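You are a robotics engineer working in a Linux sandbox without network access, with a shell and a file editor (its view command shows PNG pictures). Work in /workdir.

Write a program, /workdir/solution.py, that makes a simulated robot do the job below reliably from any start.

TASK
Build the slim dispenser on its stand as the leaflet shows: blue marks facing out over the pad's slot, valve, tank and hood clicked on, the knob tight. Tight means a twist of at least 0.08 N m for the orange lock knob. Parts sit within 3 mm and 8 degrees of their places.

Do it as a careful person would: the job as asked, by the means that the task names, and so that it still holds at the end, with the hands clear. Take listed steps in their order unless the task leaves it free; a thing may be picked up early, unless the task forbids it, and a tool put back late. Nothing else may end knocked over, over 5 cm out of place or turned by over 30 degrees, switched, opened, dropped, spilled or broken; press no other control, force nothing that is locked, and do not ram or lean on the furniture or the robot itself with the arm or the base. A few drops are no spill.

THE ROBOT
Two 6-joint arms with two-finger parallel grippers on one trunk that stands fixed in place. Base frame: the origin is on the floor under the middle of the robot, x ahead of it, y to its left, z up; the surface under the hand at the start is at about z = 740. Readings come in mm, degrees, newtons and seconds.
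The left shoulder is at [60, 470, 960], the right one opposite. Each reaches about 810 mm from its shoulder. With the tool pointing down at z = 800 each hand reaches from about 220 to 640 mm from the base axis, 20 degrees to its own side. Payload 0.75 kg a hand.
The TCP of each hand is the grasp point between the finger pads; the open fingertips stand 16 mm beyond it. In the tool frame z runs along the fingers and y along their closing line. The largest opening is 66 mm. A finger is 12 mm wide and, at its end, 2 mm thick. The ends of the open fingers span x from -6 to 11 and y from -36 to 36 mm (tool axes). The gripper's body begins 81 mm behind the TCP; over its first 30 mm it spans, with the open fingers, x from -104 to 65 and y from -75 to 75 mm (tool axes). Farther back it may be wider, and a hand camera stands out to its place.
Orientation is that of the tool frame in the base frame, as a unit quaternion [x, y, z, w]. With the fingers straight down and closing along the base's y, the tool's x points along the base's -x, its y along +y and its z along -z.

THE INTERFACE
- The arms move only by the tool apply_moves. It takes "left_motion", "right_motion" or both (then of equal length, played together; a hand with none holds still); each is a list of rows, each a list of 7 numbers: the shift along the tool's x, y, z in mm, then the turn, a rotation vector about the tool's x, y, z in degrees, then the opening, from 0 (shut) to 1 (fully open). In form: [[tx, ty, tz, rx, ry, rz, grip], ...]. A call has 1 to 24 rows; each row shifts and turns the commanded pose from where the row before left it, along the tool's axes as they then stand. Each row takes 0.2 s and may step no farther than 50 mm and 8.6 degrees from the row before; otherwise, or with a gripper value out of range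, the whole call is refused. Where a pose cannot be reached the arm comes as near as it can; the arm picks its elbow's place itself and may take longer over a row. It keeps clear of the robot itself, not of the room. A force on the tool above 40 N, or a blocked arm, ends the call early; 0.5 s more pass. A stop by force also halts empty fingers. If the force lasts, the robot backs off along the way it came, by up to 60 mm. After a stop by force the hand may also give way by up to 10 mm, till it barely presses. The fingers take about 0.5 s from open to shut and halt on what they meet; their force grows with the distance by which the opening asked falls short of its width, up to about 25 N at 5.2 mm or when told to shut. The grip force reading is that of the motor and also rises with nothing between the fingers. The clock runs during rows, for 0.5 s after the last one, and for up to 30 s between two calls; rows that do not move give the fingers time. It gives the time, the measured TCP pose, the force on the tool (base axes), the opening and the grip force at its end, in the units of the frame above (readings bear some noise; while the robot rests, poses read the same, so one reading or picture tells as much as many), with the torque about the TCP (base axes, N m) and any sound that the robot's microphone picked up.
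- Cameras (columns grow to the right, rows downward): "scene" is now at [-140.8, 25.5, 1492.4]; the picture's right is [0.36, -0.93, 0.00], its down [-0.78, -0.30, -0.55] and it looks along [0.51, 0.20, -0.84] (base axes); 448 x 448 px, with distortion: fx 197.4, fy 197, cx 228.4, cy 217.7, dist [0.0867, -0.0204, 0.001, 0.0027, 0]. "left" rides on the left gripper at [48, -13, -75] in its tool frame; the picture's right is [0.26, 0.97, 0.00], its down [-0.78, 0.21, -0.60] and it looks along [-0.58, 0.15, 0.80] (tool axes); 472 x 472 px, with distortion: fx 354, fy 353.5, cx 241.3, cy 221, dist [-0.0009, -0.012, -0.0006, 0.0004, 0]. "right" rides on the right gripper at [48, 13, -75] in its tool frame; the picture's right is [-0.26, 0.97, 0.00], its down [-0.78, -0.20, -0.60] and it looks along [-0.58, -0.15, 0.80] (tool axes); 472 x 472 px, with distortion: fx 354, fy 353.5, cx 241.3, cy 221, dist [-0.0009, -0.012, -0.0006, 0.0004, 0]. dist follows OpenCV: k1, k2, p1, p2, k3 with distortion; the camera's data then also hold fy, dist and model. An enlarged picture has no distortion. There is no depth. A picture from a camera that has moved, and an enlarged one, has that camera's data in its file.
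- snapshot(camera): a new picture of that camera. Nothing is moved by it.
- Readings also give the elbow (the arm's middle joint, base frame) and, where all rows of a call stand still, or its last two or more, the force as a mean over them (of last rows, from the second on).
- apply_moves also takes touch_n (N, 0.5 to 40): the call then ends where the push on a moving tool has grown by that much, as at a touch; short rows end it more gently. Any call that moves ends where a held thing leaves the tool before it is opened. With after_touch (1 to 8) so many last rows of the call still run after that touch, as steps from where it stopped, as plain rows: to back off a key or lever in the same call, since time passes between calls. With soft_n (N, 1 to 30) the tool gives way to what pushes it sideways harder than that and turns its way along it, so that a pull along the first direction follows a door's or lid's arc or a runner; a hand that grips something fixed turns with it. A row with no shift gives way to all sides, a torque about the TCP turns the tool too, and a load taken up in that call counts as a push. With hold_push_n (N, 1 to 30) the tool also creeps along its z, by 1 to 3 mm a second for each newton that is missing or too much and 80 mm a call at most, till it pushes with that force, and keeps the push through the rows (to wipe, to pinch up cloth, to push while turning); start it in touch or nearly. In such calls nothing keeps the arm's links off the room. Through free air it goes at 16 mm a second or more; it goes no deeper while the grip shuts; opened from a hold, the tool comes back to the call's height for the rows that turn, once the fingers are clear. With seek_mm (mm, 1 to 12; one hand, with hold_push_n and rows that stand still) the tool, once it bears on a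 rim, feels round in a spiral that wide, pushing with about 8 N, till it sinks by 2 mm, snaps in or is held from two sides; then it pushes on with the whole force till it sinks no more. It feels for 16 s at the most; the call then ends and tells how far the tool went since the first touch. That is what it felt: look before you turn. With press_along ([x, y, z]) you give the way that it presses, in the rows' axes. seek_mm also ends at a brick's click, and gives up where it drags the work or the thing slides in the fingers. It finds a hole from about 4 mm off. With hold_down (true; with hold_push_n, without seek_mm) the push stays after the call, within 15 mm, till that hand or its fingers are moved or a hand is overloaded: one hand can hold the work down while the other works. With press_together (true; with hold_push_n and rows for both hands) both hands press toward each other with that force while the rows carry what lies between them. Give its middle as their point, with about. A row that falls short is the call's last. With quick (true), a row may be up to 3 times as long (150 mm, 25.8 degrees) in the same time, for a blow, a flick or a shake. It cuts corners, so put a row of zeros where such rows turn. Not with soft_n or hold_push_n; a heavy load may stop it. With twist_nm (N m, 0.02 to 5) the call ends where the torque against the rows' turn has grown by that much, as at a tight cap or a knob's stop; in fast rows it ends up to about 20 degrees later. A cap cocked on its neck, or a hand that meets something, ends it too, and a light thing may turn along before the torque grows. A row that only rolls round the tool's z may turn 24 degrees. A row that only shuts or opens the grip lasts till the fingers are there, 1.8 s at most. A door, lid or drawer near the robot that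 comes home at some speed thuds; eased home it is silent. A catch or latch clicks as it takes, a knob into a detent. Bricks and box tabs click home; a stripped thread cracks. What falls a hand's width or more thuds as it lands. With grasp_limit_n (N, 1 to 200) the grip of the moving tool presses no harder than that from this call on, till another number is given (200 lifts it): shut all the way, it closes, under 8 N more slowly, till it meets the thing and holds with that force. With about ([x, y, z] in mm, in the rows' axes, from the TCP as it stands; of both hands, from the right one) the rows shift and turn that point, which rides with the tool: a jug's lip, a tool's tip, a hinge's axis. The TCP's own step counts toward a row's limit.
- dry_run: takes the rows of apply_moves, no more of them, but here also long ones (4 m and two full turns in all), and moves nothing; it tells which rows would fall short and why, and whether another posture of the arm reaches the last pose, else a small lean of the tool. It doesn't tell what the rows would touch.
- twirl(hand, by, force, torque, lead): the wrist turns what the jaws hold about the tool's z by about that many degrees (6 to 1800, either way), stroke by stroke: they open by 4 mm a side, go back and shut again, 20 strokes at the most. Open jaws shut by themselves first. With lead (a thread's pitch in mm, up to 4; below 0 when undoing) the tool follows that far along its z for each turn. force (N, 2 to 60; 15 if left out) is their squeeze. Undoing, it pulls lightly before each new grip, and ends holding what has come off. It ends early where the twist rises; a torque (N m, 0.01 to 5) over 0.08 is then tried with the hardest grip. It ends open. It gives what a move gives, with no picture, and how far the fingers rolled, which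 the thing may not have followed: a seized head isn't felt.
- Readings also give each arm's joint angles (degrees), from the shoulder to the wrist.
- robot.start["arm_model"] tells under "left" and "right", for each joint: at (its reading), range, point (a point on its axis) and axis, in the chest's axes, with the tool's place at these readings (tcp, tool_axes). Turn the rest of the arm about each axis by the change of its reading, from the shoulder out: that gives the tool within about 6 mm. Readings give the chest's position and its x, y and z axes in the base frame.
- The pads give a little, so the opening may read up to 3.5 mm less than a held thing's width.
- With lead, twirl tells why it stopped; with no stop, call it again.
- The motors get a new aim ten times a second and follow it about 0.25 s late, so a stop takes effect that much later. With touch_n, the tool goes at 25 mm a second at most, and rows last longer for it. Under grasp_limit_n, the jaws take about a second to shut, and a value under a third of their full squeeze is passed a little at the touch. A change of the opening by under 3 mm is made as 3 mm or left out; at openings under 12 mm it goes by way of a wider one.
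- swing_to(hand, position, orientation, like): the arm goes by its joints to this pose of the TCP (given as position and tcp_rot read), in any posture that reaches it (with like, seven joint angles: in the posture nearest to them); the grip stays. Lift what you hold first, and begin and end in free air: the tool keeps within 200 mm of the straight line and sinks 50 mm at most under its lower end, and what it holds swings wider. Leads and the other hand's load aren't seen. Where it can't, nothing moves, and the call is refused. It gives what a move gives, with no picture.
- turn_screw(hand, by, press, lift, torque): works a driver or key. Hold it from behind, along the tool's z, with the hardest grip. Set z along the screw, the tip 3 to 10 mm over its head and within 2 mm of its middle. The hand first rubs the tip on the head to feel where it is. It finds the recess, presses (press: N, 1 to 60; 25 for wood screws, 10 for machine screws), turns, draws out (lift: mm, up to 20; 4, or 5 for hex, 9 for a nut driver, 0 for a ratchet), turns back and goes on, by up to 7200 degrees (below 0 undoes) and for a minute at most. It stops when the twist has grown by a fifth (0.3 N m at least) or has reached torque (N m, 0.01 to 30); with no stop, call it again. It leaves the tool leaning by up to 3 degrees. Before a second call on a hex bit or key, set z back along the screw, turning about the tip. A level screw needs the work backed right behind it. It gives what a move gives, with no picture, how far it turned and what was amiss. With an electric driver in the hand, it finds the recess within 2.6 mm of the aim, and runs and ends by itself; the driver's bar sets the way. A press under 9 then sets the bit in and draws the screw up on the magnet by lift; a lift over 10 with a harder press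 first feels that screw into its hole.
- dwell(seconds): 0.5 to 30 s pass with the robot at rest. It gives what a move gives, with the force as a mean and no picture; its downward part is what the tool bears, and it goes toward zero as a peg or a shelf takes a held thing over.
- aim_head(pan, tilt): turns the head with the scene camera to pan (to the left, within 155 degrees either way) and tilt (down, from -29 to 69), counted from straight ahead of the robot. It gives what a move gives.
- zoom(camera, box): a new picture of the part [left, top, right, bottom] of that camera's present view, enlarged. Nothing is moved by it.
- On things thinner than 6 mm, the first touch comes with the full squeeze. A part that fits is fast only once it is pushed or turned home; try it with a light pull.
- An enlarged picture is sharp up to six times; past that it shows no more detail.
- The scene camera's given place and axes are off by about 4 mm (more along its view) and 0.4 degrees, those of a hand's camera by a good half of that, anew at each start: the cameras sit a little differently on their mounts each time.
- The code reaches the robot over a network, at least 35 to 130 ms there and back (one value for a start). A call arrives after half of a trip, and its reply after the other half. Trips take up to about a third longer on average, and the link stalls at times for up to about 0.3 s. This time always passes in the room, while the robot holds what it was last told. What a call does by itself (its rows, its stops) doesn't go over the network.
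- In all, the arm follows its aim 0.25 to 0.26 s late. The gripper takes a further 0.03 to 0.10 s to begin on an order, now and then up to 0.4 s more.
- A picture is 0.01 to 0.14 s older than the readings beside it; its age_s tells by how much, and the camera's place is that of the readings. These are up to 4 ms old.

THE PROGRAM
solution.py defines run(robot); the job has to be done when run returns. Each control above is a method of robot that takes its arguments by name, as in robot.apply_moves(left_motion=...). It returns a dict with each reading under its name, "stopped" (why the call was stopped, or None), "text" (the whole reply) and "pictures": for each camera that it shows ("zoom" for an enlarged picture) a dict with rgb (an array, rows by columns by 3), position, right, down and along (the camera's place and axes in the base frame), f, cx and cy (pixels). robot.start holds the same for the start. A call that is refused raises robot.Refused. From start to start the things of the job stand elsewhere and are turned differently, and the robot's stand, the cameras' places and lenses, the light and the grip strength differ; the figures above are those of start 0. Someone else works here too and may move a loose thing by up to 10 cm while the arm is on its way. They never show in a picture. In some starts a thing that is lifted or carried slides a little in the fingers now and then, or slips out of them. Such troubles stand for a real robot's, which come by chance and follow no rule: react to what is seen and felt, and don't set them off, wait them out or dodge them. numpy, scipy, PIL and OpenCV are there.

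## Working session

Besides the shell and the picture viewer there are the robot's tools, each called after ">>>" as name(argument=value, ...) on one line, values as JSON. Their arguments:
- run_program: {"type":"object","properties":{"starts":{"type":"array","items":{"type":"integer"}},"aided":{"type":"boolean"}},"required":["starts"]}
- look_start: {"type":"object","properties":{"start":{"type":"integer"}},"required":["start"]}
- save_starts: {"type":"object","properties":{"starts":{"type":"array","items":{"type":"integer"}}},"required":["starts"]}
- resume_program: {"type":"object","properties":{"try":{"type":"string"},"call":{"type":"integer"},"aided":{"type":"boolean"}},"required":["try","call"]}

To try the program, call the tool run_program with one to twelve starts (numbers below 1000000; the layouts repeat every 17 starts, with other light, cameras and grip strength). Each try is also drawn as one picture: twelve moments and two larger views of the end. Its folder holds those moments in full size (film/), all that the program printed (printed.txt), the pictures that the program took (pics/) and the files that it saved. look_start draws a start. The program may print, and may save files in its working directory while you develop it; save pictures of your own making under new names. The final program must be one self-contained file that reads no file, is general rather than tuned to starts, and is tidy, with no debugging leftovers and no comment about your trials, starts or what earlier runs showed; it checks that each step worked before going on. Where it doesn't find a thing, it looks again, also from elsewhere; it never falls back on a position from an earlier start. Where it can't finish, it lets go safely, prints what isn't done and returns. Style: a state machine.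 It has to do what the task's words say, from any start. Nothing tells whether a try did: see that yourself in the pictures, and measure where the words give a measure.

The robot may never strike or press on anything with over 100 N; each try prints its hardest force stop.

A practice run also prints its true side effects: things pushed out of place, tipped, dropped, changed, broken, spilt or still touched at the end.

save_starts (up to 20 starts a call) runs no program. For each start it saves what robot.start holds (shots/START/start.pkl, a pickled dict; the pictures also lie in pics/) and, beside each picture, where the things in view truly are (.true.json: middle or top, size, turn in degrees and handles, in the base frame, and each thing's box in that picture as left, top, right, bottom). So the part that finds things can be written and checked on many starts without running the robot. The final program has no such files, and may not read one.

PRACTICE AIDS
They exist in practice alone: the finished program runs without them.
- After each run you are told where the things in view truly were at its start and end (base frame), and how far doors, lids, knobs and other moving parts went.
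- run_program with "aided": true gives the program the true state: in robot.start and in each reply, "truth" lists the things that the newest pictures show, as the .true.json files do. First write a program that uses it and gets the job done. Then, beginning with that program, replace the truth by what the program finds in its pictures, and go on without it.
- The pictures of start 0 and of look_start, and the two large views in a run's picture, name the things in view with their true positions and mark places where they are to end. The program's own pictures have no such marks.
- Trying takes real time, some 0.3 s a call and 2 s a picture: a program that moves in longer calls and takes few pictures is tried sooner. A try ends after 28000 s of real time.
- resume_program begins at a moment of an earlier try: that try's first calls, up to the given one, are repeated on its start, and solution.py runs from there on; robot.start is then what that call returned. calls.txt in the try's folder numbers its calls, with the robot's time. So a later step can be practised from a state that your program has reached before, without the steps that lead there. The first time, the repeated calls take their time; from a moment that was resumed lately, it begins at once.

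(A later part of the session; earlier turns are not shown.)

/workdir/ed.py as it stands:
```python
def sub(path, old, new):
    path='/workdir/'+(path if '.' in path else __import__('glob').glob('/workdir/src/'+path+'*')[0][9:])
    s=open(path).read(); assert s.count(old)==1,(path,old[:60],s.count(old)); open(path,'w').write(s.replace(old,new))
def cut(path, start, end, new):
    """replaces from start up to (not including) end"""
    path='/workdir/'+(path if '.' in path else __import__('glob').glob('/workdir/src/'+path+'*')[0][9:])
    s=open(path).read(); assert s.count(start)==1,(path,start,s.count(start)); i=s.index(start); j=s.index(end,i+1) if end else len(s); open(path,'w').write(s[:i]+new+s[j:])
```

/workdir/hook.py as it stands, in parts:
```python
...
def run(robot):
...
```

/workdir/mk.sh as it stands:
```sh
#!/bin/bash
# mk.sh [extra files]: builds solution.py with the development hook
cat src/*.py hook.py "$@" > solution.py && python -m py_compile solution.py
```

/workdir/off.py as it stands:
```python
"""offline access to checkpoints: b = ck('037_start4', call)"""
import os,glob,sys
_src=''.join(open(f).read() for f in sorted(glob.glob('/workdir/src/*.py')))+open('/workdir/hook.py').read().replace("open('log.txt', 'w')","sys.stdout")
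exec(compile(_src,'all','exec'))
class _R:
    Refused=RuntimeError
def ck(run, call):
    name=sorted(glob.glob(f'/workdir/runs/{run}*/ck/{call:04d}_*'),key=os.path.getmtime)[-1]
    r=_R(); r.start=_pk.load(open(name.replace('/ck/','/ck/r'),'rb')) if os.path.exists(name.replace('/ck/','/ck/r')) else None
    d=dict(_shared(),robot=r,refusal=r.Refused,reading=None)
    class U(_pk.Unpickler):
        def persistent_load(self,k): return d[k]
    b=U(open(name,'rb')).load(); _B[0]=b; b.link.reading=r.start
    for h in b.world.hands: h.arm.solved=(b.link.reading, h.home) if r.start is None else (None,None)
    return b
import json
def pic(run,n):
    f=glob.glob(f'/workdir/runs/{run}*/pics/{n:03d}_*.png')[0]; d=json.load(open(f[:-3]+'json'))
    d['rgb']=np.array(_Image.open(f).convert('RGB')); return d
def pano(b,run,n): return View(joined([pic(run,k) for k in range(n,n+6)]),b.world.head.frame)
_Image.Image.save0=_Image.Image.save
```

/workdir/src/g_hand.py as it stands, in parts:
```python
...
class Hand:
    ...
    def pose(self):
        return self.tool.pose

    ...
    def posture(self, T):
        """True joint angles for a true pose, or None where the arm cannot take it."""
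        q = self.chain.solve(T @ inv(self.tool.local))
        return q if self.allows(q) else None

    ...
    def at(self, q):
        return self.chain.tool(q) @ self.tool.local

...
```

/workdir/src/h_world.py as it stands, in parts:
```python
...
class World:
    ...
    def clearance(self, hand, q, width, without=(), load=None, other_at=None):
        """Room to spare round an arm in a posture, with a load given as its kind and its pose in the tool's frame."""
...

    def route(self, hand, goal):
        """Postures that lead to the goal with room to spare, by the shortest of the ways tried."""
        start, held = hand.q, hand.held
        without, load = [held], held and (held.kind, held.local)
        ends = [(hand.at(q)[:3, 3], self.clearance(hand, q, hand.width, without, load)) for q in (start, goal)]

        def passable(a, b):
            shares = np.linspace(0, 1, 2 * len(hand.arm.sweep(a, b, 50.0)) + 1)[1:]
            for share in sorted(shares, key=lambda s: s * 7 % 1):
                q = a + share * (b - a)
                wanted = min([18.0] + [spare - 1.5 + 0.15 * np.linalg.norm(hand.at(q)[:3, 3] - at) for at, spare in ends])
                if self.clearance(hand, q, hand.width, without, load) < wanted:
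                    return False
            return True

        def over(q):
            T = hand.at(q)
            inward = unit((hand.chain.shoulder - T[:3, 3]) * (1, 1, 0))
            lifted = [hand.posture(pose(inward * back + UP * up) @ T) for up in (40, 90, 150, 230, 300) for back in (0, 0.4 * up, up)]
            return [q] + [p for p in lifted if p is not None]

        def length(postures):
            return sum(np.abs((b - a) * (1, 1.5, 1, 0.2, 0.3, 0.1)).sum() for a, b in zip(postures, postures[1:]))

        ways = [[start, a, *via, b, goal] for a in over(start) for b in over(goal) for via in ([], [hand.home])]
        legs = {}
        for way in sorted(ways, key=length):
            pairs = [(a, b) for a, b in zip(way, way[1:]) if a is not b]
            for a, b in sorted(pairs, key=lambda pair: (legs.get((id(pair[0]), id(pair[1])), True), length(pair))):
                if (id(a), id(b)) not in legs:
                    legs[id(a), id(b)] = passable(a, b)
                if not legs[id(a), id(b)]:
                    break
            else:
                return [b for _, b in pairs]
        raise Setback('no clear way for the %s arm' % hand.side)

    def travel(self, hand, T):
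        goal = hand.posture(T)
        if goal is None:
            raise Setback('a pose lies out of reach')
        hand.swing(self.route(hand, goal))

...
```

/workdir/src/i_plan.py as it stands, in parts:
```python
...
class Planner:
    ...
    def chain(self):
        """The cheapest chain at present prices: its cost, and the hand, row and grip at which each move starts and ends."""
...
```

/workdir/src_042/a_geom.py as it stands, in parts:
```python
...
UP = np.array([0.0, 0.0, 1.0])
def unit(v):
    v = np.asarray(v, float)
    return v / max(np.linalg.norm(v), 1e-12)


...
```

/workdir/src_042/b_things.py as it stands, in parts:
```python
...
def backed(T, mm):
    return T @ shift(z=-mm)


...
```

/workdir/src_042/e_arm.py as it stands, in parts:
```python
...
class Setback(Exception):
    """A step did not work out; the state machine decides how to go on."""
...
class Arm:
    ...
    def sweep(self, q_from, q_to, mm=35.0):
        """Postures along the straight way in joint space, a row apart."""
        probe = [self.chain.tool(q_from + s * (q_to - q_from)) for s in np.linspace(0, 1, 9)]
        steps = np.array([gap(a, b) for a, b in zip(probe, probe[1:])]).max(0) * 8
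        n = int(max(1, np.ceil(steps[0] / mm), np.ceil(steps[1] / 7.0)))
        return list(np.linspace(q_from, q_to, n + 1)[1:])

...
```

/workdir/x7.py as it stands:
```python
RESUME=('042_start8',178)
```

```bash
cd /workdir && cat src/i_plan.py; cat hook.py
```

```text
# --------------------------------------------------------------------------- choosing hands, grips and places

STANDOFF = 80.0                         # how far back from a grip the hand takes its first look
LIFT = 35.0
REGRIP = 4.0                            # the price of putting a part down and taking it anew
HOLDS = dict(                           # the width between the fingers, and from where to where along the part's z
    nozzle=(24, 29, 40), pump=(28, 13, 36), valve=(22, 8, 19), tank=(56, 112, 142), pad=(46, 38, 61),
    strainer=(40.6, 26, 37), hood=(56, 4, 24), knob=(26.6, 0.5, 14))
PASSING = dict(                         # how far above its seat a part clears all that it goes into or over
    nozzle=29, pump=8, valve=8, tank=66, pad=16, strainer=26, hood=20, knob=9)


class Grip:
    """The tool's pose in a part's frame."""

    def __init__(self, T, width, cost=0.0):
        self.pose, self.width, self.cost, self.opening = T, width, cost, width and min(width + 18, WIDEST)


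@lru_cache
def grips(name):
    """The grips on a part, leaving out those that its symmetry repeats. The tank is as broad as the jaws open, so
    lying flat it is taken by the step under its neck or by the wall at its open end."""
    kind, (width, low, high) = PARTS[name], HOLDS[name]
    found = []
    for lean in np.outer((0, 15, 25, 35, 45, 55, 70, 90, 110, 125, 135, 145, 155, 180), (1, -1)).flat[1:-1]:
        sine, cosine = np.sin(np.radians(lean)), np.cos(np.radians(lean))
        z = (low + high) / 2 - max((high - low) / 2 - 1.3 - 5 * abs(sine), 0) * np.clip(2 * cosine, -1, 1)
        found.append(Grip(leaning((2 * sine, 0, z), 0, lean), width))
        if kind is TANK and abs(lean) <= 70:
            found.append(Grip(leaning((0, -8 * sine, 143 + 5 * abs(sine)), 90, lean), 59, 1.0))
        if kind is TANK and abs(lean) >= 125:
            found += [Grip(leaning((x, 16 * sine, 14 * cosine ** 2 + 2), 90, lean), 3, 1.0) for x in (-31.5, 31.5)]
    if kind is TANK:
        found += [Grip(leaning((0, -15 * np.sign(lean), 143 + 5 * np.sin(np.radians(abs(lean)))), 90, lean), 59, 2.0)
                  for lean in np.outer((45, 55, 70, 79), (1, -1)).flat]
    if kind.turns == (0,):
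        found += [Grip(spin(z=180) @ grip.pose, grip.width, grip.cost) for grip in found]
    return [grip for grip in found if min(
        solid.distance(np.eye(4), apply(grip.pose, gripper_points(grip.opening)[0])).min() for solid in kind.solids) > 0.3]


def alike(kind, T):
    """The poses that look the same as T, as far as they can be gripped."""
    turns = kind.turns or heading(-T[2]) + np.arange(0, 360, 15 if abs(T[2, 2]) > 0.95 else 180)
    return np.array([T @ spin(z=a) for a in turns])


def rise(world, part):
    """How far a part is lifted before it may go sideways."""
    off_seat = part.middle - apply(world.stand.pose @ part.kind.seat, part.shape.middle)
    return max(LIFT, PASSING[part.name] + 20 - off_seat[2]) if np.hypot(off_seat[0], off_seat[1]) < 20 else LIFT


class Move:
    """A hand takes a part with a grip and brings it to a goal, which is its seat or a place on the table; or it
    shoves the part with its fingers shut, along a path that is given in the part's frame."""

    def __init__(self, cost, part, hand, grip, goal=None, seats=False, path=()):
        self.cost, self.part, self.hand, self.grip, self.goal, self.seats = cost, part, hand, grip, goal, seats
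        self.start, self.path = part.pose, path


class Planner:
    """Finds the cheapest chain of moves that brings a part to its seat, by way of the table where need be.

    Place 0 is where the part is, place 1 its seat and the others lie on the table. Each place has a row for each of
    the poses that look alike there, and `prices` holds what it costs a hand to be at a row with a grip. The prices
    are varied after setbacks, so that another way gets its turn. With `shun`, the first move has to end on the table
    and well away from that point. With `starts`, the part is taken to be at whichever of those poses suits best."""

    def __init__(self, world, part, setbacks=0, without=(), shun=None, starts=()):
        self.world, self.part, self.without, self.shun = world, part, [part, *without], shun
        self.ample = 20 if starts else 8
        holder = next((hand for hand in world.hands if hand.held is part), None)
        self.grips = grips(part.name) + ([Grip(inv(part.local), holder.held_width + 1.5)] if holder else [])
        self.whims = np.random.default_rng(setbacks).random((2, 1, len(self.grips))) * min(0.7 * max(setbacks - 1, 0), 3)
        self.rows, self.places = np.zeros((0, 4, 4)), np.zeros(0, int)
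        self.prices, self.checked = np.zeros((2, 0, len(self.grips))), set()
        here = [part.pose[None]] if holder else [alike(part.kind, T) for T in starts or [part.pose]]
        self.add(np.concatenate(here)[None], rise(world, part))
        self.add(alike(part.kind, world.stand.pose @ part.kind.seat)[None], PASSING[part.name] + 20)
        if holder:
            self.prices[:, 0] = np.inf
            self.prices[world.hands.index(holder), 0, -1] = 0
            self.checked.add((world.hands.index(holder), 0, len(self.grips) - 1))

    def add(self, poses, lift, crowding=0.0):
        """Adds places, each given as its rows."""
        rows = poses.reshape(-1, 4, 4)
        tools = rows[:, None] @ np.array([grip.pose for grip in self.grips])
        lean = np.degrees(np.arccos(np.clip(-tools[..., 2, 2], -1, 1))) * np.where(tools[..., 2, 0] < 0.01, 1, -1)
        base = (np.minimum(abs(lean - 25), abs(lean + 25) + 20) / 40) ** 2 + [grip.cost for grip in self.grips]
        base += np.repeat(np.ones(len(poses)) * crowding, poses.shape[1])[:, None]
        usable = (abs(lean) < 75) & (abs(tools[..., 2, 1]) < 0.45)
        usable &= (tools[..., 2, :3] @ BODY_SHAPE.points.T).min(-1) + tools[..., 2, 3] > TABLE + 8
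        prices, T = np.full((2, *base.shape), np.inf), tools[usable]
        for i, hand in enumerate(self.world.hands):
            prices[i][usable] = base[usable] + hand.strain(T) + hand.strain(backed(T, STANDOFF)) / 2 + hand.strain(raised(T, lift)) / 2
        first = self.places[-1] + 1 if len(self.places) else 0
        self.places = np.r_[self.places, first + np.repeat(np.arange(len(poses)), poses.shape[1])]
        self.rows, self.prices = np.r_[self.rows, rows], np.concatenate([self.prices, prices + self.whims], 1)

    def add_table(self):
        world, kind = self.world, self.part.kind
        spots = apply(world.stand.pose, list(product(range(-200, 161, 30), range(-300, 401, 35), [2])))
        spots = spots[np.minimum(world.inset(spots), world.spare(spots, self.without)) > 25]
        box = np.array(list(product(*np.linspace(kind.shape.low, kind.shape.high, 3).T)))
        for rest in kind.steady:
            upright = abs(rest[2, 2]) > 0.99
            span = 360 if not upright else 360 // len(kind.turns) if kind.turns else 1
            turned = np.array([alike(kind, spin(z=yaw) @ rest) for yaw in range(0, span, 15)])
            outline = spots[:, None, None] + np.array([apply(T, box) * (1, 1, 0) for T in turned[:, 0]])
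            room = np.minimum(world.inset(outline) + 10, world.spare(outline, self.without)).min(-1)
            poses = np.array([shift(x, y, TABLE) for x, y, _ in spots])[:, None, None] @ turned
            self.add(poses[room > 14], LIFT, (np.maximum(50 - room[room > 14], 0) / 25) ** 2)

    def tightness(self, i, row, k):
        """The price of the room that a hand has at a row, coming and going with its fingers open."""
        hand, grip = self.world.hands[i], self.grips[k]
        T, spares = self.rows[row] @ grip.pose, []
        opening = min(grip.width + 12, WIDEST) if self.places[row] else grip.opening
        for P in [backed(T, back) for back in (0, 10, 30, 55, STANDOFF)] + [raised(T, LIFT)]:
            q = hand.posture(P)
            spares.append(-1 if q is None else self.world.clearance(hand, q, opening, self.without, None, self.world.other(hand).home))
            if spares[-1] < 0:
                return np.inf
        return 2 * (max(self.ample - min(spares[1:]), 0) / 8) ** 2

    def chain(self):
        """The cheapest chain at present prices: its cost, and the hand, row and grip at which each move starts and ends."""
        starts = np.searchsorted(self.places, np.arange(self.places[-1] + 1))
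        value = np.full(len(starts), np.inf)
        for _ in range(4):
            value[:2] = np.inf, 0
            arriving = self.prices + value[self.places, None]
            leaving = self.prices + arriving.min(1, keepdims=True)
            value = REGRIP + np.minimum.reduceat(leaving.min((0, 2)), starts)
        steps, place, cost = [], 0, None
        while place != 1 and len(steps) < 8:
            ends = arriving
            if place == 0 and self.shun is not None:
                near = (self.places == 1) | (np.linalg.norm(self.rows[:, :2, 3] - self.shun[:2], axis=1) < 140)
                ends = np.where(near[:, None], np.inf, arriving)
            rows = np.nonzero(self.places == place)[0]
            total = self.prices[:, rows] + ends.min(1, keepdims=True)
            i, row, k = np.unravel_index(total.argmin(), total.shape)
            cost = total.min() if cost is None else cost
            if cost == np.inf:
                break
            steps += [(i, rows[row], k), (i, ends[i, :, k].argmin(), k)]
            place = self.places[steps[-1][1]]
        return cost, steps

    def solved(self):
        """The cheapest chain whose every step has had its room checked."""
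        for _ in range(400):
            cost, steps = self.chain()
            unchecked = set(steps) - self.checked
            if not unchecked:
                return cost, steps
            for step in unchecked:
                self.prices[step] += self.tightness(*step)
            self.checked |= unchecked
        return np.inf, []

    def best(self):
        cost, steps = self.solved()
        if cost <= REGRIP + 2:
            return cost, steps
        self.add_table()
        return self.solved()

    def first_move(self):
        cost, steps = self.best()
        if not steps:
            return None
        (i, start, k), (_, end, _) = steps[:2]
        grip = self.grips[k]
        turned = inv(self.part.pose) @ self.rows[start]
        return Move(cost, self.part, self.world.hands[i], Grip(turned @ grip.pose, grip.width),
                    inv(self.world.stand.pose) @ self.rows[end] @ inv(turned), self.places[end] == 1)


def shoves(world, part):
    """The ways in which shut fingers can slide or swing a part over the table, each as the hand, the tool's poses
    and the part's likely pose at the end. Pushed off its middle, it turns about a point on the other side of that."""
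    half, level = (part.shape.high - part.shape.low) / 2, np.argsort(abs(part.pose[2, :3]))[:2]

    def free(swing):
        points = apply(swing @ part.pose, part.kind.surface)
        return world.spare(points, [part]).min() > -8 and world.inset(points).min() > -0.3 * part.shape.radius

    for (i, j), side, share in product((level, level[::-1]), (1, -1), (-0.7, 0.001, 0.7)):
        way, off = side * unit(part.pose[:3, i] * (1, 1, 0)), share * half[j] * unit(part.pose[:3, j] * (1, 1, 0))
        pivot = part.middle - off * np.mean(half[level] ** 2) / (off @ off)
        tip = part.middle + off - way * (half[i] + 7)
        rate = np.degrees(1 / np.cross(tip - pivot, way)[2])
        swings = list(takewhile(free, (turned_about(np.eye(4), pivot, turn(UP * rate * mm)) for mm in range(0, 130, 10))))
        for hand, lean in product(world.hands, (0, 20)):
            def roomy(T, without=(part,)):
                return hand.strain(T) < 3 and world.clearance(hand, hand.posture(T), 0, without, None, world.other(hand).home) > 1

            ahead = heading(tip - hand.chain.shoulder)
            start = leaning(tip - 18 * way, ahead, lean)
            if roomy(start, ()) and roomy(backed(start, STANDOFF), ()):
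                path = list(takewhile(roomy, (leaning(apply(M, tip), ahead, lean) for M in swings)))
                yield from ((hand, [start] + path[:n + 1], swings[n] @ part.pose) for n in range(3, len(path)))


def best_shove(world, part, setbacks):
    """The shove after which a part is easiest to bring to its seat."""
    options = list(shoves(world, part))
    planner = Planner(world, part, setbacks, starts=[end for _, _, end in options])
    cost, steps = planner.best()
    if not options or not steps:
        return None
    hand, path, _ = options[steps[0][1] * len(options) // np.sum(planner.places == 0)]
    return Move(cost, part, hand, Grip(inv(part.pose) @ path[0], 0), path=inv(part.pose) @ path)


def cheapest(options, surcharge):
    """The best of the pairs of price and option, once a costly surcharge is added to those that could still win."""
    best = np.inf, None
    for cost, option in sorted(options, key=lambda pair: pair[0]):
        if cost >= best[0] - 0.1:
            break
        best = min(best, (cost + surcharge(option), option), key=lambda pair: pair[0])
    return best


def vantage(world, hand, points, across=np.zeros(3), without=(), leans=(30, 45, 58), distances=(170, 230, 300, 380)):
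    """A pose from which the hand's camera sees the points, as far as can be at right angles to `across`."""
    centre, mount = points.mean(0), hand.camera.local
    sight = unit(mount[:3, 2] - 0.33 * mount[:3, 1])
    blockers = [(thing.shape, thing.pose) for thing in world.known(without)] + world.other(hand).blockers(False)
    options = []
    for azimuth in heading(centre - hand.chain.shoulder) + np.arange(-90, 91, 15):
        for lean in leans:
            for distance in distances:
                T = leaning((0, 0, 0), azimuth, lean)
                way = T[:3, :3] @ sight
                T[:3, 3] = centre - way * distance - T[:3, :3] @ mount[:3, 3]
                options.append((hand.strain(T) + distance / 200 + 2 * (way @ across) ** 2 + way[2] ** 2, T))

    def surcharge(T):
        if world.clearance(hand, hand.posture(T), WIDEST) < 20:
            return np.inf
        return 8 * blocked(apply(T, mount[:3, 3]), points, blockers).mean()

    return cheapest(options, surcharge)[1]


def widest_arc(world, part, point, opening):
    """The hand that can circle farthest round an upright with its fingertips at a point on it, and its poses on the
    way, clockwise and relative to that point. The less the tool leans, the truer it runs."""
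    options = []
    for hand, lean in product(world.hands, (0, 15, 25, 35, 45)):
        def easy(T):
            T = pose(point) @ T
            return (hand.strain(T) < 2.5 and hand.posture(backed(T, 45)) is not None
                    and world.clearance(hand, hand.posture(raised(T, 10)), opening, [part], None, world.other(hand).home) > 2)

        ahead = heading(point - hand.chain.shoulder)
        left, right = (list(takewhile(easy, (leaning((0, 0, 0), ahead + side * a, lean) for a in range(0, 91, 5)))) for side in (1, -1))
        if left:
            options.append((5 * len(left + right) - 1.5 * lean, hand, left[:0:-1] + right))
    if not options:
        raise Setback('no hand can get at the top of the %s' % part.name)
    return max(options, key=lambda option: option[0])[1:]


# ---- development hook
import time as _time, os as _os, traceback as _tb
from PIL import Image as _Image
np.set_printoptions(suppress=True, precision=1, linewidth=200)
_LOG = open('log.txt', 'w'); _N = [0]; _B = [None]; _SH = []; _SB = []
def log(*a):
    print(*a, file=_LOG, flush=True)
def _rel(th):
    w = _B[0].world
    if th.name not in PARTS or not w.stand.found: return ''
    E = inv(w.stand.pose @ th.kind.seat) @ th.pose
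    s = f' seat{E[:3,3]} {turn_of(E)}' if np.linalg.norm(E[:3, 3]) < 100 else f' at{th.middle}'
    if isinstance(th.parent, Frame) and any(th.parent is h.tool for h in w.hands) and _B[0].move:
        G = th.local @ _B[0].move.grip.pose
        s += f' inhand{apply(G, TIP) - TIP} {turn_of(G)}'
    return s
_match = World.match
def _m(self, view, frame, shape, blockers, *doubt):
    T0 = frame.pose; fit = _match(self, view, frame, shape, blockers, *doubt)
    view.items = getattr(view, 'items', []) + [(shape, fit.pose, blockers, fit.likeness)]
    view.note = f'{getattr(frame, "name", "fingers")} s={fit.likeness:.2f} p={fit.paint:.2f} v={fit.share_seen:.2f} d={change(shape, T0, fit.pose)}'
    if not hasattr(frame, 'name'): log('     ', view.note)
    return fit
World.match = _m
_obs = World.observe
def _o(self, view, th):
    view.note = th.name; r = _obs(self, view, th); log('     ', getattr(view, 'n', ''), r, view.note, _rel(th)); return r
World.observe = _o
def _flush():
    while _SH:
        view = _SH.pop(0); sc = 1.0 if view.size[0] < 600 else 0.7
        im = cv2.resize(np.clip(255 * (view.rgb / 255.) ** 0.75, 0, 255).astype(np.uint8), None, fx=sc, fy=sc)
        for uv, score in getattr(view, 'dots', []):
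            for u, v in (uv + .5) * sc - .5: cv2.circle(im, (int(u * 16), int(v * 16)), 9, (0, 255, 0) if score > SEEN else (255, 0, 255), -1, cv2.LINE_AA, 4)
        if view.who != 'scene': im = np.ascontiguousarray(im[::-1, ::-1])
        cv2.putText(im, f'{view.n} {view.who[0]} {view.state}', (4, 16), 0, .55, (255, 255, 0), 1, cv2.LINE_AA)
        _Image.fromarray(im).save(f'v{view.n:03d}.jpg', quality=88)
_m2 = World.match
def _m3(self, view, frame, shape, blockers, *doubt):
    fit = _m2(self, view, frame, shape, blockers, *doubt)
    view.dots = getattr(view, 'dots', []) + [(Trace(view, shape, fit.pose, blockers, 5.0).uv, fit.likeness)]
    return fit
World.match = _m3
_adopt = World.adopt
def _ad(self, view, thing, fit, *a):
    if fit: view.dots = getattr(view, 'dots', []) + [(Trace(view, thing.shape, fit.pose, (), 5.0).uv, merit(fit) - FOUND + SEEN)]
    r = _adopt(self, view, thing, fit, *a); log('      seek', thing.name, r, fit and (round(merit(fit), 2), apply(fit.pose, thing.shape.middle), fit.pose[:3, 2])); return r
World.adopt = _ad
def _tag(view, who):
    _flush(); _N[0] += 1; view.n, view.who, view.state = _N[0], who, _B[0].now; _SH.append(view); return view
_view = Lens.view
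Lens.view = lambda self, *a, **k: _tag(_view(self, *a, **k), self.name)
_pano = World.panorama
World.panorama = lambda self, *a, **k: _tag(_pano(self, *a, **k), 'scene')
def _hoodrel():
    b = _B[0]
    if b.now not in ('align', 'insert') or b.part.name != 'hood': return ''
    E = inv(b.seat()) @ b.part.pose
    return f'HOOD {E[0,3]:.2f} {E[1,3]:.2f} {E[2,3]:.2f} {wrap(heading(E[:3,0]), 180):.2f}'
_call = Link.call; _C = [0]
def _c(self, control, **k):
    r = _call(self, control, **k); _C[0] += 1
    side = 'left' if 'left_motion' in k else 'right' if 'right_motion' in k else None
    if side:
        arm = next(h.arm for h in _B[0].world.hands if h.side == side)
        snd = [l for l in r['text'].split('\n') if l.startswith(('sound', 'heard')) or 'click' in l or 'thud' in l or 'crack' in l]
        log(f"  t{r['t']:.0f} {side[0]}{len(k[side + '_motion'])} at{arm.read[:3,3]} lag{twist_between(arm.read, arm.aim)} F{arm.force} w{arm.width}", f'M{arm.reading("moment")[2]:.2f}' if _B[0].now in ('run_down', 'tighten') else '', {a: b for a, b in k.items() if 'motion' not in a} or '', r['stopped'] or '', *snd, _hoodrel())
    return r
Link.call = _c
def _wrap(name):
    f = getattr(Builder, name)
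    def g(self):
        self.now = name; m = self.move; self.__dict__.pop('wake', None)
        if name not in ('wake', 'grasp', 'lift', 'click', 'release') and not (name == 'run_down' and len(self.heights) % 4): _save(self, name)
        log(name.upper(), *((m.part.name, m.hand.side, m.grip.width, round(angle((m.start @ m.grip.pose)[:3,2], -UP)), round(m.cost, 1), 'seat' if m.seats else 'shove' if len(m.path) else f'aside{m.goal[:3,3]}') if m and name in ('approach', 'align', 'set_down') else (self.part.name, np.array(self.offset()), self.link.snaps, self.link.pops) if name in ('run_down', 'press', 'verify', 'release', 'insert', 'click') else (np.array(self.offset()), self.drag, np.round(self.twists[-1:], 2).tolist()) if name == 'tighten' else ()), f'cpu{_time.process_time():.0f} #{_CALLS[0]}')
        try: return f(self)
        except (Setback, self.refusal) as e: log('SETBACK', e); _SB.append(f'{name}:{str(e)[:60]}'); raise
    g.__name__ = name
    setattr(Builder, name, g)
for _n in [n for n in 'wake survey scout plan approach shove grasp lift carry align insert click wind run_down tighten set_down release verify press recover'.split() if hasattr(Builder, n)]: _wrap(_n)
import pickle as _pk
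_REC = []; _Z = [0]
_zoom = Link.zoom
_TR = {}
def _truth(r):
    for l in r['text'].split('\n'):
        if l.startswith('heard'): log('   ZOOM', l)
    t = r.get('truth') or []
    t = t.get('things', []) if isinstance(t, dict) else t
    out = ''
    for th in t:
        for key in ('body', 'hood', 'knob', 'valve'):
            if key in th['name'] and 'centre' in th:
                v = (*map(int, th['centre']), th.get('tilt'), *([int(th['yaw'])] if key == 'knob' else []))
                if _TR.get(key) != v: _TR[key] = v; out += f' {key}{v}'
    if out: log('   TRUE', out)
def _z(self, camera, box):
    _Z[0] += 1; r = self.robot.zoom(camera=camera, box=[int(round(v)) for v in box]); _truth(r); return r['pictures']['zoom']
Link.zoom = _z
_m4 = World.match
def _m5(self, view, frame, shape, blockers, *doubt):
    fit = _m4(self, view, frame, shape, blockers, *doubt)
    if getattr(view, 'who', 'scene') != 'scene' and hasattr(frame, 'name'):
        names = {id(t.shape): n for n, t in self.things.items()}; names[id(BODY_SHAPE)] = 'BODY'; names[id(LIMB_SHAPE)] = 'LIMB'
        names.update({id(finger_shape(h.width)): h.width for h in self.hands})
        _REC.append(dict(z=_Z[0] - 1, n=view.n, name=frame.name, camera=view.camera, T=fit.pose, like=fit.likeness, seen=fit.share_seen, state=view.state, blockers=[(names[id(s)], T) for s, T in blockers]))
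    return fit
World.match = _m5
def main(b): b.run()

class _Stop(BaseException): pass
def until(b, name, part):
    f = getattr(Builder, name)
    def g(self):
        if self.todo[0] == part and (name != 'release' or self.move.seats): raise _Stop
        return f(self)
    setattr(Builder, name, g)
    try: b.run()
    except _Stop: pass
    setattr(Builder, name, f)
_cm = World.check_mark
def _cm2(self, view, th, bl):
    T = th.pose; _cm(self, view, th, bl)
    if gap(T, th.pose)[1] > 90: log('      FLIPPED', th.name)
World.check_mark = _cm2

_rm = World.rematch
def _rm2(self, view, th, bl, fit):
    note, dots = view.note, list(view.dots); r = _rm(self, view, th, bl, fit)
    if r is fit: view.note, view.dots = note + ' (rematched)', dots
    else: log('      SLID', th.name, round(fit.likeness, 2), round(r.likeness, 2), change(th.shape, fit.pose, r.pose)); _SB.append(f'slid {th.name} {fit.likeness:.2f}>{r.likeness:.2f} {np.linalg.norm(change(th.shape, fit.pose, r.pose)[:3]):.0f}mm')
    return r
World.rematch = _rm2

# ---- checkpoints for resume_program
_CALLS = [0]
class _Counting:
    def __init__(self, robot): self._r = robot
    def __getattr__(self, n):
        v = getattr(self._r, n)
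        if n in ('start', 'Refused') or not callable(v): return v
        def f(*a, **k):
            _CALLS[0] += 1; return v(*a, **k)
        return f
def _shared():
    d = {'K' + n: k for n, k in dict(FIXTURES, **PARTS, neighbour=NEIGHBOUR).items()}
    d.update({'S' + n[1:]: k.shape for n, k in list(d.items())})
    d.update({'C' + n: c for n, c in globals().items() if isinstance(c, type)})
    return d
def _save(b, state):
    ids = {id(v): k for k, v in _shared().items()}
    ids[id(b.world.link.robot)] = 'robot'; ids[id(b.refusal)] = 'refusal'; ids[id(b.link.reading)] = 'reading'
    class P(_pk.Pickler):
        def persistent_id(self, o): return ids.get(id(o))
        def reducer_override(self, o):
            if 'C' + type(o).__name__ in ids.values() and not isinstance(o, (type, BaseException)):
                return object.__new__, (type(o),), {k: v for k, v in o.__dict__.items() if k not in ('solved', 'trouble')}
            return NotImplemented
    _os.makedirs('ck', exist_ok=True)
    with open(f'ck/{_CALLS[0]:04d}_{state}_{b.todo[0] if b.todo else ""}.pkl', 'wb') as f: P(f).dump(b)
    _pk.dump({k: v for k, v in b.link.reading.items() if k != 'pictures'}, open(f.name.replace('ck/', 'ck/r'), 'wb'))
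def load(robot, run, call):
    import glob
    name = sorted(glob.glob(f'/workdir/runs/{run}*/ck/{call:04d}_*'), key=_os.path.getmtime)[-1]
    d = dict(_shared(), robot=robot, refusal=robot.Refused, reading=None)
    class U(_pk.Unpickler):
        def persistent_load(self, k): return d[k]
    b = U(open(name, 'rb')).load(); b.trouble = None; b.move and b.move.__dict__.setdefault('path', ()); [t.__dict__.setdefault(k, 0) for t in b.world.things.values() for k in ('misses', 'marked')]; [t.__dict__.setdefault('scores', {}) for t in b.world.things.values()]; _CALLS[0] = call
    b.link.reading = robot.start if 'left_position' in robot.start else robot.dwell(seconds=0.5)
    for h in b.world.hands: h.arm.solved = (None, None)
    return b, name.split('/')[-1][5:].rsplit('_', 1)[0]
RESUME = None
def run(robot):
    robot = _Counting(robot)
    if RESUME:
        b, state = load(robot, *RESUME); _B[0] = b; log('RESUMED', state)
        b.wake = getattr(b, state)
    else:
        b = _B[0] = Builder(robot)
    b.now = ''
    try: main(b)
    except Exception as e: log(_tb.format_exc()); print('EXC', repr(e)[:200])
    print('snaps', b.link.snaps, 'pops', b.link.pops, 'unheard', b.unheard, 'twists', np.round(b.twists, 2).tolist()[-6:], 'strokes', len(b.heights), len(b.twists))
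    if _SB: print('SETBACKS', *_SB, sep=' | ')
    _flush(); _pk.dump(_REC, open('fits.pkl', 'wb'))
def tru(b, keys=('body','hood','knob')):
    t = b.link.reading.get('truth') or []
    t = t.get('things', []) if isinstance(t, dict) else t
    return ' '.join(f"{k}:{th['centre'][0]:.0f},{th['centre'][1]:.0f},{th['centre'][2]:.0f}/{th['yaw']:.0f}/{th['tilt']}" for k in keys for th in t if k in th['name'])
_srch = World.search
def _srch2(self, view, names, due=None):
    if getattr(view, 'who', '') == 'scene':
        for n in PARTS:
            if n not in _B[0].todo:
                th = self.things[n]; bl = self.blockers(view.frame, [th]); tr = Trace(view, th.shape, th.pose, bl)
                if tr.share_seen > 0.5 and len(tr.points) >= 15:
                    f = _match(self, view, th, th.shape, bl, spread(0.5, 0.5)); log('      stock', n, round(tr.share_seen, 2), round(f.likeness, 2))
    return _srch(self, view, names, due)
World.search = _srch2
```

```bash
cd /workdir && cat > t29.py <<'E'
from off import *
import glob
print(sorted(glob.glob('runs/047_start49/ck/04[12]*')))
b=ck('047_start49',423); w=b.world; h=w.hands[0]
print(h.q,h.home,h.held, w.hands[1].q, w.hands[1].home)
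try: print(w.route(h,h.home))
except Setback as e: print('FAIL',e)
print([(h.at(q)[:3,3], w.clearance(h,q,h.width,[None],None)) for q in (h.q,h.home)])
for s in np.linspace(0,1,30):
    q=h.q+s*(h.home-h.q); print(round(s,2), h.at(q)[:3,3], round(w.clearance(h,q,h.width),1))
E
python t29.py; grep -n "SETBACK" -B12 runs/047_start49/log.txt | sed -n '1,200p' | grep -n "no clear" -B14 | head -40 | cut -c1-200
```

```text
['runs/047_start49/ck/0410_verify_strainer.pkl', 'runs/047_start49/ck/0412_survey_hood.pkl', 'runs/047_start49/ck/0420_approach_hood.pkl', 'runs/047_start49/ck/0420_plan_hood.pkl', 'runs/047_start49/ck/0423_recover_hood.pkl', 'runs/047_start49/ck/0423_survey_hood.pkl']
[  5.   52.6  58.8  37.4  60.3 -83.6] [ -0.  -23.9 115.3   0.   88.6  -0.1] None [ -1.  -24.2 115.5   0.6  88.4  -1.4] [ -0.  -23.9 115.3   0.   88.6  -0.1]
FAIL no clear way for the left arm
[(array([644.4, 313. , 821.1]), np.float64(17.137815176713673)), (array([ 292.8,  470.1, 1051.4]), np.float64(50.0))]
0.0 [644.4 313.  821.1] 17.1
0.03 [637.8 317.5 835.1] 13.2
0.07 [630.6 322.2 848.8] 17.2
0.1 [622.8 327.  862.1] 23.3
0.14 [614.5 331.9 875.1] 29.1
0.17 [605.7 337.  887.8] 38.1
0.21 [596.4 342.1 900.1] 50.0
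0.24 [586.6 347.4 912. ] 50.0
0.28 [576.3 352.7 923.5] 50.0
0.31 [565.6 358.2 934.6] 50.0
0.34 [554.5 363.7 945.2] 50.0
0.38 [542.9 369.2 955.4] 50.0
0.41 [531.  374.9 965.1] 50.0
0.45 [518.7 380.5 974.4] 50.0
0.48 [506.  386.2 983.1] 50.0
0.52 [493.1 391.9 991.4] 50.0
0.55 [479.9 397.7 999.2] 50.0
0.59 [ 466.4  403.4 1006.4] 50.0
0.62 [ 452.6  409.2 1013.1] 50.0
0.66 [ 438.6  414.9 1019.3] 50.0
0.69 [ 424.5  420.6 1024.9] 50.0
0.72 [ 410.2  426.3 1030. ] 50.0
0.76 [ 395.7  432.  1034.6] 50.0
0.79 [ 381.1  437.6 1038.6] 50.0
0.83 [ 366.5  443.2 1042.1] 50.0
0.86 [ 351.8  448.7 1045.1] 50.0
0.9 [ 337.   454.1 1047.5] 50.0
0.93 [ 322.3  459.5 1049.3] 50.0
0.97 [ 307.5  464.8 1050.6] 50.0
1.0 [ 292.8  470.1 1051.4] 50.0
2-670-      stock tank 0.67 0.7
3-671-      stock pad 0.79 0.9
4-672-      stock strainer 0.75 0.85
5-673-      154 True hood s=0.90 p=1.00 v=1.00 d=[ 0.   0.  -0.   0.  -0.1  0. ]  at[663.9 270.4 757. ]
6-674-      154 True knob s=0.82 p=1.00 v=1.00 d=[ 0.   0.  -0.  -0.  -0.   0.1]  at[452.8 242.  747. ]
7-675-PLAN cpu78 #420
8-676-APPROACH hood left 56 35 2.9 seat cpu78 #420
9-677-  t481 l1 at[ 290.2  472.9 1050.1] lag[-0.8  1.7  2.6  1.2 -0.1  0.6] F[ 1.8 -0.9  0.9] w65.9    
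10-678-  t485 l16 at[643.3 317.7 818.6] lag[ 2.6 -1.2  3.8  0.6 -0.9 -0.5] F[-4.2  0.3  1.3] w65.9    
11-679-   TRUE  hood(717, 312, 757, 0)
12-680-      155 False hood s=0.12 p=0.83 v=1.00 d=[-0.4  0.8  1.2 -0.4 -0.1 -1.2]  at[663.9 270.4 757. ]
13-681:SETBACK the hood is not where it was
14-682-RECOVER cpu78 #423
15-683-SURVEY cpu78 #423
16:684:SETBACK no clear way for the left arm
17-685-RECOVER cpu79 #423
18-686-SURVEY cpu79 #423
19:687:SETBACK no clear way for the left arm
20-688-RECOVER cpu79 #423
21-689-SURVEY cpu79 #423
22:690:SETBACK no clear way for the left arm
23-691-RECOVER cpu80 #423
24-692-SURVEY cpu80 #423
25:693:SETBACK no clear way for the left arm
26-694-RECOVER cpu80 #423
27-695-SURVEY cpu80 #423
28:696:SETBACK no clear way for the left arm
29-697-RECOVER cpu81 #423
30-698-SURVEY cpu81 #423
31:699:SETBACK no clear way for the left arm
32-700-RECOVER cpu81 #423
33-701-SURVEY cpu81 #423
34:702:SETBACK no clear way for the left arm
35-703-RECOVER cpu81 #423
36-704-SURVEY cpu82 #423
37:705:SETBACK no clear way for the left arm
38-706-RECOVER cpu82 #423
39-707-SURVEY cpu82 #423
40:708:SETBACK no clear way for the left arm
41-709-RECOVER cpu83 #423
```

```bash
cd /workdir && python - <<'E'
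from ed import *
cut('h','    def route(self, hand, goal):','    def travel(self, hand, T):','''    def route(self, hand, goal):
        """Postures that lead to the goal, by the shortest of the ways with ample room, or else with less."""
        start, held = hand.q, hand.held
        without, load = [held], held and (held.kind, held.local)
        ends = [(hand.at(q)[:3, 3], self.clearance(hand, q, hand.width, without, load)) for q in (start, goal)]

        def passable(a, b, room, leeway):
            shares = np.linspace(0, 1, 2 * len(hand.arm.sweep(a, b, 50.0)) + 1)[1:]
            for share in sorted(shares, key=lambda s: s * 7 % 1):
                q = a + share * (b - a)
                wanted = min([room] + [spare - leeway + 0.15 * np.linalg.norm(hand.at(q)[:3, 3] - at) for at, spare in ends])
                if self.clearance(hand, q, hand.width, without, load) < wanted:
                    return False
            return True

        def over(q):
            T = hand.at(q)
            inward = unit((hand.chain.shoulder - T[:3, 3]) * (1, 1, 0))
            lifted = [hand.posture(pose(inward * back + UP * up) @ T) for up in (40, 90, 150, 230, 300) for back in (0, 0.4 * up, up)]
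            return [q] + [p for p in lifted + [hand.posture(backed(T, 60))] if p is not None]

        def length(postures):
            return sum(np.abs((b - a) * (1, 1.5, 1, 0.2, 0.3, 0.1)).sum() for a, b in zip(postures, postures[1:]))

        ways = sorted(([start, a, *via, b, goal] for a in over(start) for b in over(goal) for via in ([], [hand.home])), key=length)
        for room, leeway in ((18, 1.5), (10, 3), (4, 6)):
            legs = {}
            for way in ways:
                pairs = [(a, b) for a, b in zip(way, way[1:]) if a is not b]
                for a, b in sorted(pairs, key=lambda pair: (legs.get((id(pair[0]), id(pair[1])), True), length(pair))):
                    if (id(a), id(b)) not in legs:
                        legs[id(a), id(b)] = passable(a, b, room, leeway)
                    if not legs[id(a), id(b)]:
                        break
                else:
                    return [b for _, b in pairs]
        raise Setback('no clear way for the %s arm' % hand.side)

''')
E
python t29.py | sed -n 2,4p; echo "RESUME=('047_start49',423)" > x7.py; ls runs/047_start49/ck | tail -3; ./mk.sh x7.py
```

```text
[  5.   52.6  58.8  37.4  60.3 -83.6] [ -0.  -23.9 115.3   0.   88.6  -0.1] None [ -1.  -24.2 115.5   0.6  88.4  -1.4] [ -0.  -23.9 115.3   0.   88.6  -0.1]
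[array([ -0. , -23.9, 115.3,   0. ,  88.6,  -0.1])]
[(array([644.4, 313. , 821.1]), np.float64(17.137815176713673)), (array([ 292.8,  470.1, 1051.4]), np.float64(50.0))]
r0420_plan_hood.pkl
r0423_recover_hood.pkl
r0423_survey_hood.pkl
```

>>> resume_program(try="047_start49", call=423, aided=true)

```text
start 49: the program ran to its end; ended at 490 s after 1 calls; force stops 0; side effects: none; picture: runs/048_start49/film.png
truly, at the start (base frame, mm): white nozzle middle [420.0, -96.0, 760.0], turned 105.0 degrees; blue pump middle [375.0, -150.0, 784.0], turned -90.0 degrees; grey push pad middle [485.0, -105.0, 775.0], turned -90.0 degrees; yellow strainer middle [370.0, 196.0, 758.0], turned -91.0 degrees; red valve middle [375.0, -200.0, 776.0], turned -90.0 degrees; dispenser tank body middle [332.0, 41.0, 768.0], turned 60.0 degrees; tank hood middle [663.0, 275.0, 757.0], turned 18.0 degrees; orange lock knob middle [453.0, 245.0, 747.0], turned -69.0 degrees; dispenser leaflet middle [668.0, -1.0, 873.0], turned -86.0 degrees
truly, at the end (base frame, mm): white nozzle middle [470.0, 41.0, 782.0], turned -158.0 degrees; grey push pad middle [429.0, 40.0, 807.0], turned -90.0 degrees; yellow strainer middle [470.0, 40.0, 919.0], turned 168.0 degrees; dispenser tank body middle [470.0, 40.0, 852.0], turned -90.0 degrees; tank hood middle [740.0, 328.0, 757.0], turned 18.0 degrees; orange lock knob middle [453.0, 245.0, 747.0], turned -69.0 degrees; blue cartridge middle [450.0, 520.0, 772.0], turned -90.0 degrees; chrome push cap middle [490.0, 690.0, 861.0], turned -90.0 degrees
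truly, parts that move: light switch rocker turns from -7 (shut) to 7 (open) degrees: 7 at the start, 7 to 7 on the way, 7 at the end
Not fitted: hood, knob; None.
snaps 2 pops 0 unheard 0 twists [] strokes 0 0
```

```bash
cd /workdir && cat > x7.py <<'E'
RESUME=('047_start49',423)
def main(b):
    b.setbacks=1; b.run()
E
./mk.sh x7.py; cat st.sh sm.sh
```

```text
#!/bin/bash
# st.sh run: the sequence of states in one line
for r in runs/$1*; do echo -n "$r: "; grep "^\(APPROACH\|ALIGN\|SET_DOWN\|SETBACK\|SCOUT\|RECOVER\|Trace\)\|FLIPPED" $r/log.txt | sed 's/ cpu.*//; s/aside.*/aside/; s/APPROACH/A/; s/ALIGN [a-z]*/=>/; s/SET_DOWN [a-z]*/v/; s/left/L/; s/right/R/; s/ seat//' | cut -c1-70 | tr '\n' ';'; echo; done
#!/bin/bash
# sm.sh RUN from-pattern to-pattern: states, sounds and truth between two patterns
grep "^[A-Z]\|heard\|TRUE" runs/$1*/log.txt | sed 's/ cpu[0-9]*//; s/lag.*heard/heard/' | cut -c1-110 | awk "/$2/{f=1} f{print} f&&/$3/{exit}"
```

>>> resume_program(try="047_start49", call=423, aided=true)

```text
start 49: the program ran to its end; ended at 850 s after 122 calls; force stops 0; side effects: none; picture: runs/049_start49/film.png
truly, at the start (base frame, mm): white nozzle middle [420.0, -96.0, 760.0], turned 105.0 degrees; blue pump middle [375.0, -150.0, 784.0], turned -90.0 degrees; grey push pad middle [485.0, -105.0, 775.0], turned -90.0 degrees; yellow strainer middle [370.0, 196.0, 758.0], turned -91.0 degrees; red valve middle [375.0, -200.0, 776.0], turned -90.0 degrees; dispenser tank body middle [332.0, 41.0, 768.0], turned 60.0 degrees; tank hood middle [663.0, 275.0, 757.0], turned 18.0 degrees; orange lock knob middle [453.0, 245.0, 747.0], turned -69.0 degrees; dispenser leaflet middle [668.0, -1.0, 873.0], turned -86.0 degrees
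truly, at the end (base frame, mm): grey push pad middle [429.0, 40.0, 807.0], turned -90.0 degrees; yellow strainer middle [470.0, 40.0, 919.0], turned 168.0 degrees; dispenser tank body middle [470.0, 40.0, 852.0], turned -90.0 degrees; tank hood middle [740.0, 328.0, 757.0], turned 18.0 degrees; orange lock knob middle [453.0, 245.0, 747.0], turned -69.0 degrees; blue cartridge middle [450.0, 520.0, 772.0], turned -90.0 degrees; chrome push cap middle [490.0, 690.0, 861.0], turned -90.0 degrees
Not fitted: hood, knob; no hand can take the hood.
snaps 2 pops 0 unheard 0 twists [] strokes 0 0
SETBACKS | scout:the hood is nowhere to be seen | plan:no hand can take the hood | plan:no hand can take the hood | approach:the hood is not where it was | plan:no hand can take the hood | plan:no hand can take the hood | plan:no hand can take the hood | plan:no hand can take the hood | plan:no hand can take the hood
```

```bash
cd /workdir && grep -v "^  t\|stock" runs/049_start49/log.txt | cut -c1-170 | head -70; ls runs/049_start49/ck | grep -v ^r | head -30
```

```text
RESUMED survey
SURVEY cpu0 #423
   TRUE  body(470, 40, 852, 0) hood(740, 328, 757, 0) knob(453, 245, 747, 0, -69)
      1 True strainer s=0.88 p=0.92 v=0.63 d=[ 0.4 -0.5 -0.1  0.1  0.4 -0. ]  seat[ 0.  -0.1  0. ] [ 0.   0.1 -0. ]
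      1 True pad s=0.89 p=0.98 v=0.81 d=[ 0.5  0.3  0.2 -0.1  0.1 -0. ]  seat[0.2 0.1 0.2] [-0.  0. -0.]
      1 True tank s=0.73 p=0.85 v=0.68 d=[-0.2  0.2 -0.2 -0.2 -0.2  0. ]  seat[0.1 0.2 0.2] [0.1 0.1 0.5]
      1 None valve  seat[ 0. -0.  0.] [-0.  0.  0.]
      1 None pump  seat[-0.   0.1 -0.1] [-0.6 -0.   0. ]
      1 None nozzle  seat[-0.2  0.1 -0.5] [-0.5 -0.2  0. ]
      1 True knob s=0.80 p=1.00 v=1.00 d=[ 0.   0.  -0.   0.  -0.   0.2]  at[452.7 242.  747. ]
      seek hood False (np.float32(0.43), array([690.9, 374.2, 767.9]), array([-0.9, -0.3, -0. ]))
      seek hood False (np.float32(0.32), array([693.6, 375.1, 770.1]), array([-0.9, -0.3, -0.2]))
SCOUT cpu10 #430
      seek hood False (np.float32(0.5), array([ 333.1, -100.6,  767.9]), array([-1.,  0.,  0.]))
      seek hood False (np.float32(0.5), array([332.9, -91.1, 771.6]), array([-1.,  0.,  0.]))
      seek hood False (np.float32(0.26), array([ 349.3, -255.2,  756.6]), array([-0. ,  0.4, -0.9]))
      seek hood False (np.float32(0.3), array([ 342.5, -254.9,  759.4]), array([ 0.1,  0.3, -0.9]))
      seek hood False (np.float64(0.42), array([448.8,  64. , 756.8]), array([-0.3,  0.1, -1. ]))
      seek hood False (np.float64(0.48), array([452.7,  65.2, 757. ]), array([-0.2,  0.1, -1. ]))
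      seek hood False (np.float32(0.49), array([ 289.3, -121.1,  772.9]), array([ 0.9, -0.3, -0. ]))
      seek hood False (np.float32(0.44), array([ 279.7, -152.3,  775. ]), array([ 1. , -0.3,  0. ]))
      seek hood False (0.45, array([593.7, 169.9, 757. ]), array([-0., -0.,  1.]))
      seek hood False (0.52, array([588.4, 179. , 765.4]), array([-0.2, -0.1,  1. ]))
      seek hood False (np.float64(0.48), array([ 617.7, -140.3,  757. ]), array([0., 0., 1.]))
      seek hood False (np.float32(0.5), array([ 595.1, -138.1,  771.9]), array([-0.3,  0.3,  0.9]))
SETBACK the hood is nowhere to be seen
RECOVER cpu40 #448
SURVEY cpu40 #448
      8 True strainer s=0.89 p=0.92 v=0.65 d=[ 0.2 -0.2 -0.2  0.1  0.3 -0. ]  seat[ 0.1 -0.3  0.1] [ 0.1  0.1 -0. ]
      8 True pad s=0.91 p=0.98 v=0.80 d=[ 0.2  0.1  0.1 -0.1  0.  -0. ]  seat[0.3 0.1 0.3] [-0.  0. -0.]
      8 True tank s=0.74 p=0.85 v=0.68 d=[-0.   0.  -0.1 -0.1 -0.1  0. ]  seat[0.1 0.2 0.2] [0.1 0.1 0.5]
      8 None valve  seat[ 0. -0.  0.] [-0.  0.  0.]
      8 None pump  seat[-0.   0.1 -0.1] [-0.6 -0.   0. ]
      8 None nozzle  seat[-0.2  0.1 -0.5] [-0.5 -0.2  0. ]
      8 True knob s=0.82 p=1.00 v=1.00 d=[ 0.   0.  -0.   0.  -0.   0.5]  at[452.7 242.1 747. ]
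      seek hood False (np.float32(0.35), array([635.5, 427.5, 756.8]), array([-0. ,  0.3, -1. ]))
      seek hood False (np.float32(0.38), array([627.7, 427.7, 760.5]), array([-0. ,  0.4, -0.9]))
SCOUT cpu49 #454
      seek hood False (np.float32(0.48), array([ 364.4, -238.4,  756.6]), array([-0. ,  0.4, -0.9]))
      seek hood True (np.float32(0.56), array([ 358.7, -235.4,  758.6]), array([-0. ,  0.3, -0.9]))
PLAN cpu53 #457
SETBACK no hand can take the hood
RECOVER cpu55 #457
SURVEY cpu55 #457
      10 False hood s=0.18 p=0.97 v=0.91 d=[ 4.  -9.6  0.5 -0.   0.2  1.7]  at[ 358.8 -234.6  758.6]
      10 True knob s=0.82 p=1.00 v=1.00 d=[ 0.   0.  -0.   0.  -0.   0.4]  at[452.7 242.1 747. ]
      seek hood False (np.float32(0.36), array([598. , 419.6, 756.6]), array([ 0.4, -0. , -0.9]))
      seek hood False (np.float32(0.37), array([594.7, 414.6, 759.2]), array([ 0.4, -0.1, -0.9]))
SCOUT cpu64 #463
      seek hood False (np.float32(0.53), array([ 334. , -101.6,  767.9]), array([-1., -0.,  0.]))
      seek hood False (np.float32(0.55), array([333.7, -97.9, 772.1]), array([-1.,  0.,  0.]))
      seek hood False (np.float32(0.4), array([307.7,  71.2, 756.6]), array([ 0.4,  0. , -0.9]))
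      seek hood False (np.float32(0.4), array([304.6,  60.8, 764.6]), array([ 0.6, -0. , -0.8]))
      seek hood False (0.53, array([450.3,  69.6, 767.9]), array([ 0., -1., -0.]))
      seek hood False (0.37, array([450.2,  68.8, 769.3]), array([ 0. , -1. ,  0.1]))
      seek hood False (0.52, array([281.6, -68.8, 756.6]), array([ 0.3,  0.1, -0.9]))
      seek hood True (0.59, array([284.9, -64.7, 760.9]), array([ 0.5,  0.1, -0.9]))
PLAN cpu83 #475
SETBACK no hand can take the hood
RECOVER cpu85 #475
SURVEY cpu85 #475
      15 False hood s=0.17 p=0.91 v=1.00 d=[-24.1   1.3  -1.1   0.8  -0.2  -2.3]  at[285.6 -62.5 761. ]
      15 True knob s=0.82 p=1.00 v=1.00 d=[ 0.   0.  -0.   0.  -0.   0.3]  at[452.7 242.1 747. ]
      seek hood False (np.float32(0.35), array([634. , 428.4, 756.8]), array([-0. ,  0.3, -1. ]))
      seek hood False (np.float32(0.38), array([628. , 427.6, 760.6]), array([-0. ,  0.4, -0.9]))
SCOUT cpu94 #481
      seek hood False (np.float32(0.51), array([ 331.7, -119.8,  767.9]), array([-1.,  0., -0.]))
      seek hood False (np.float32(0.52), array([ 330.2, -119.1,  769.2]), array([-1. ,  0. ,  0.1]))
      seek hood False (np.float32(0.25), array([ 351.2, -254.8,  756.6]), array([-0. ,  0.4, -0.9]))
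      seek hood False (np.float32(0.27), array([ 346.6, -251.3,  759.2]), array([ 0. ,  0.4, -0.9]))
0423_survey_hood.pkl
0430_scout_hood.pkl
0448_recover_hood.pkl
0448_survey_hood.pkl
0454_scout_hood.pkl
0457_plan_hood.pkl
0457_recover_hood.pkl
0457_survey_hood.pkl
0463_scout_hood.pkl
0475_plan_hood.pkl
0475_recover_hood.pkl
0475_survey_hood.pkl
0481_scout_hood.pkl
0493_approach_hood.pkl
0493_plan_hood.pkl
0496_recover_hood.pkl
0496_survey_hood.pkl
0503_scout_hood.pkl
0521_plan_hood.pkl
0521_recover_hood.pkl
0521_survey_hood.pkl
0527_plan_hood.pkl
0527_recover_hood.pkl
0527_survey_hood.pkl
0533_plan_hood.pkl
0533_recover_hood.pkl
0533_survey_hood.pkl
0539_plan_hood.pkl
0539_recover_hood.pkl
0539_survey_hood.pkl
```

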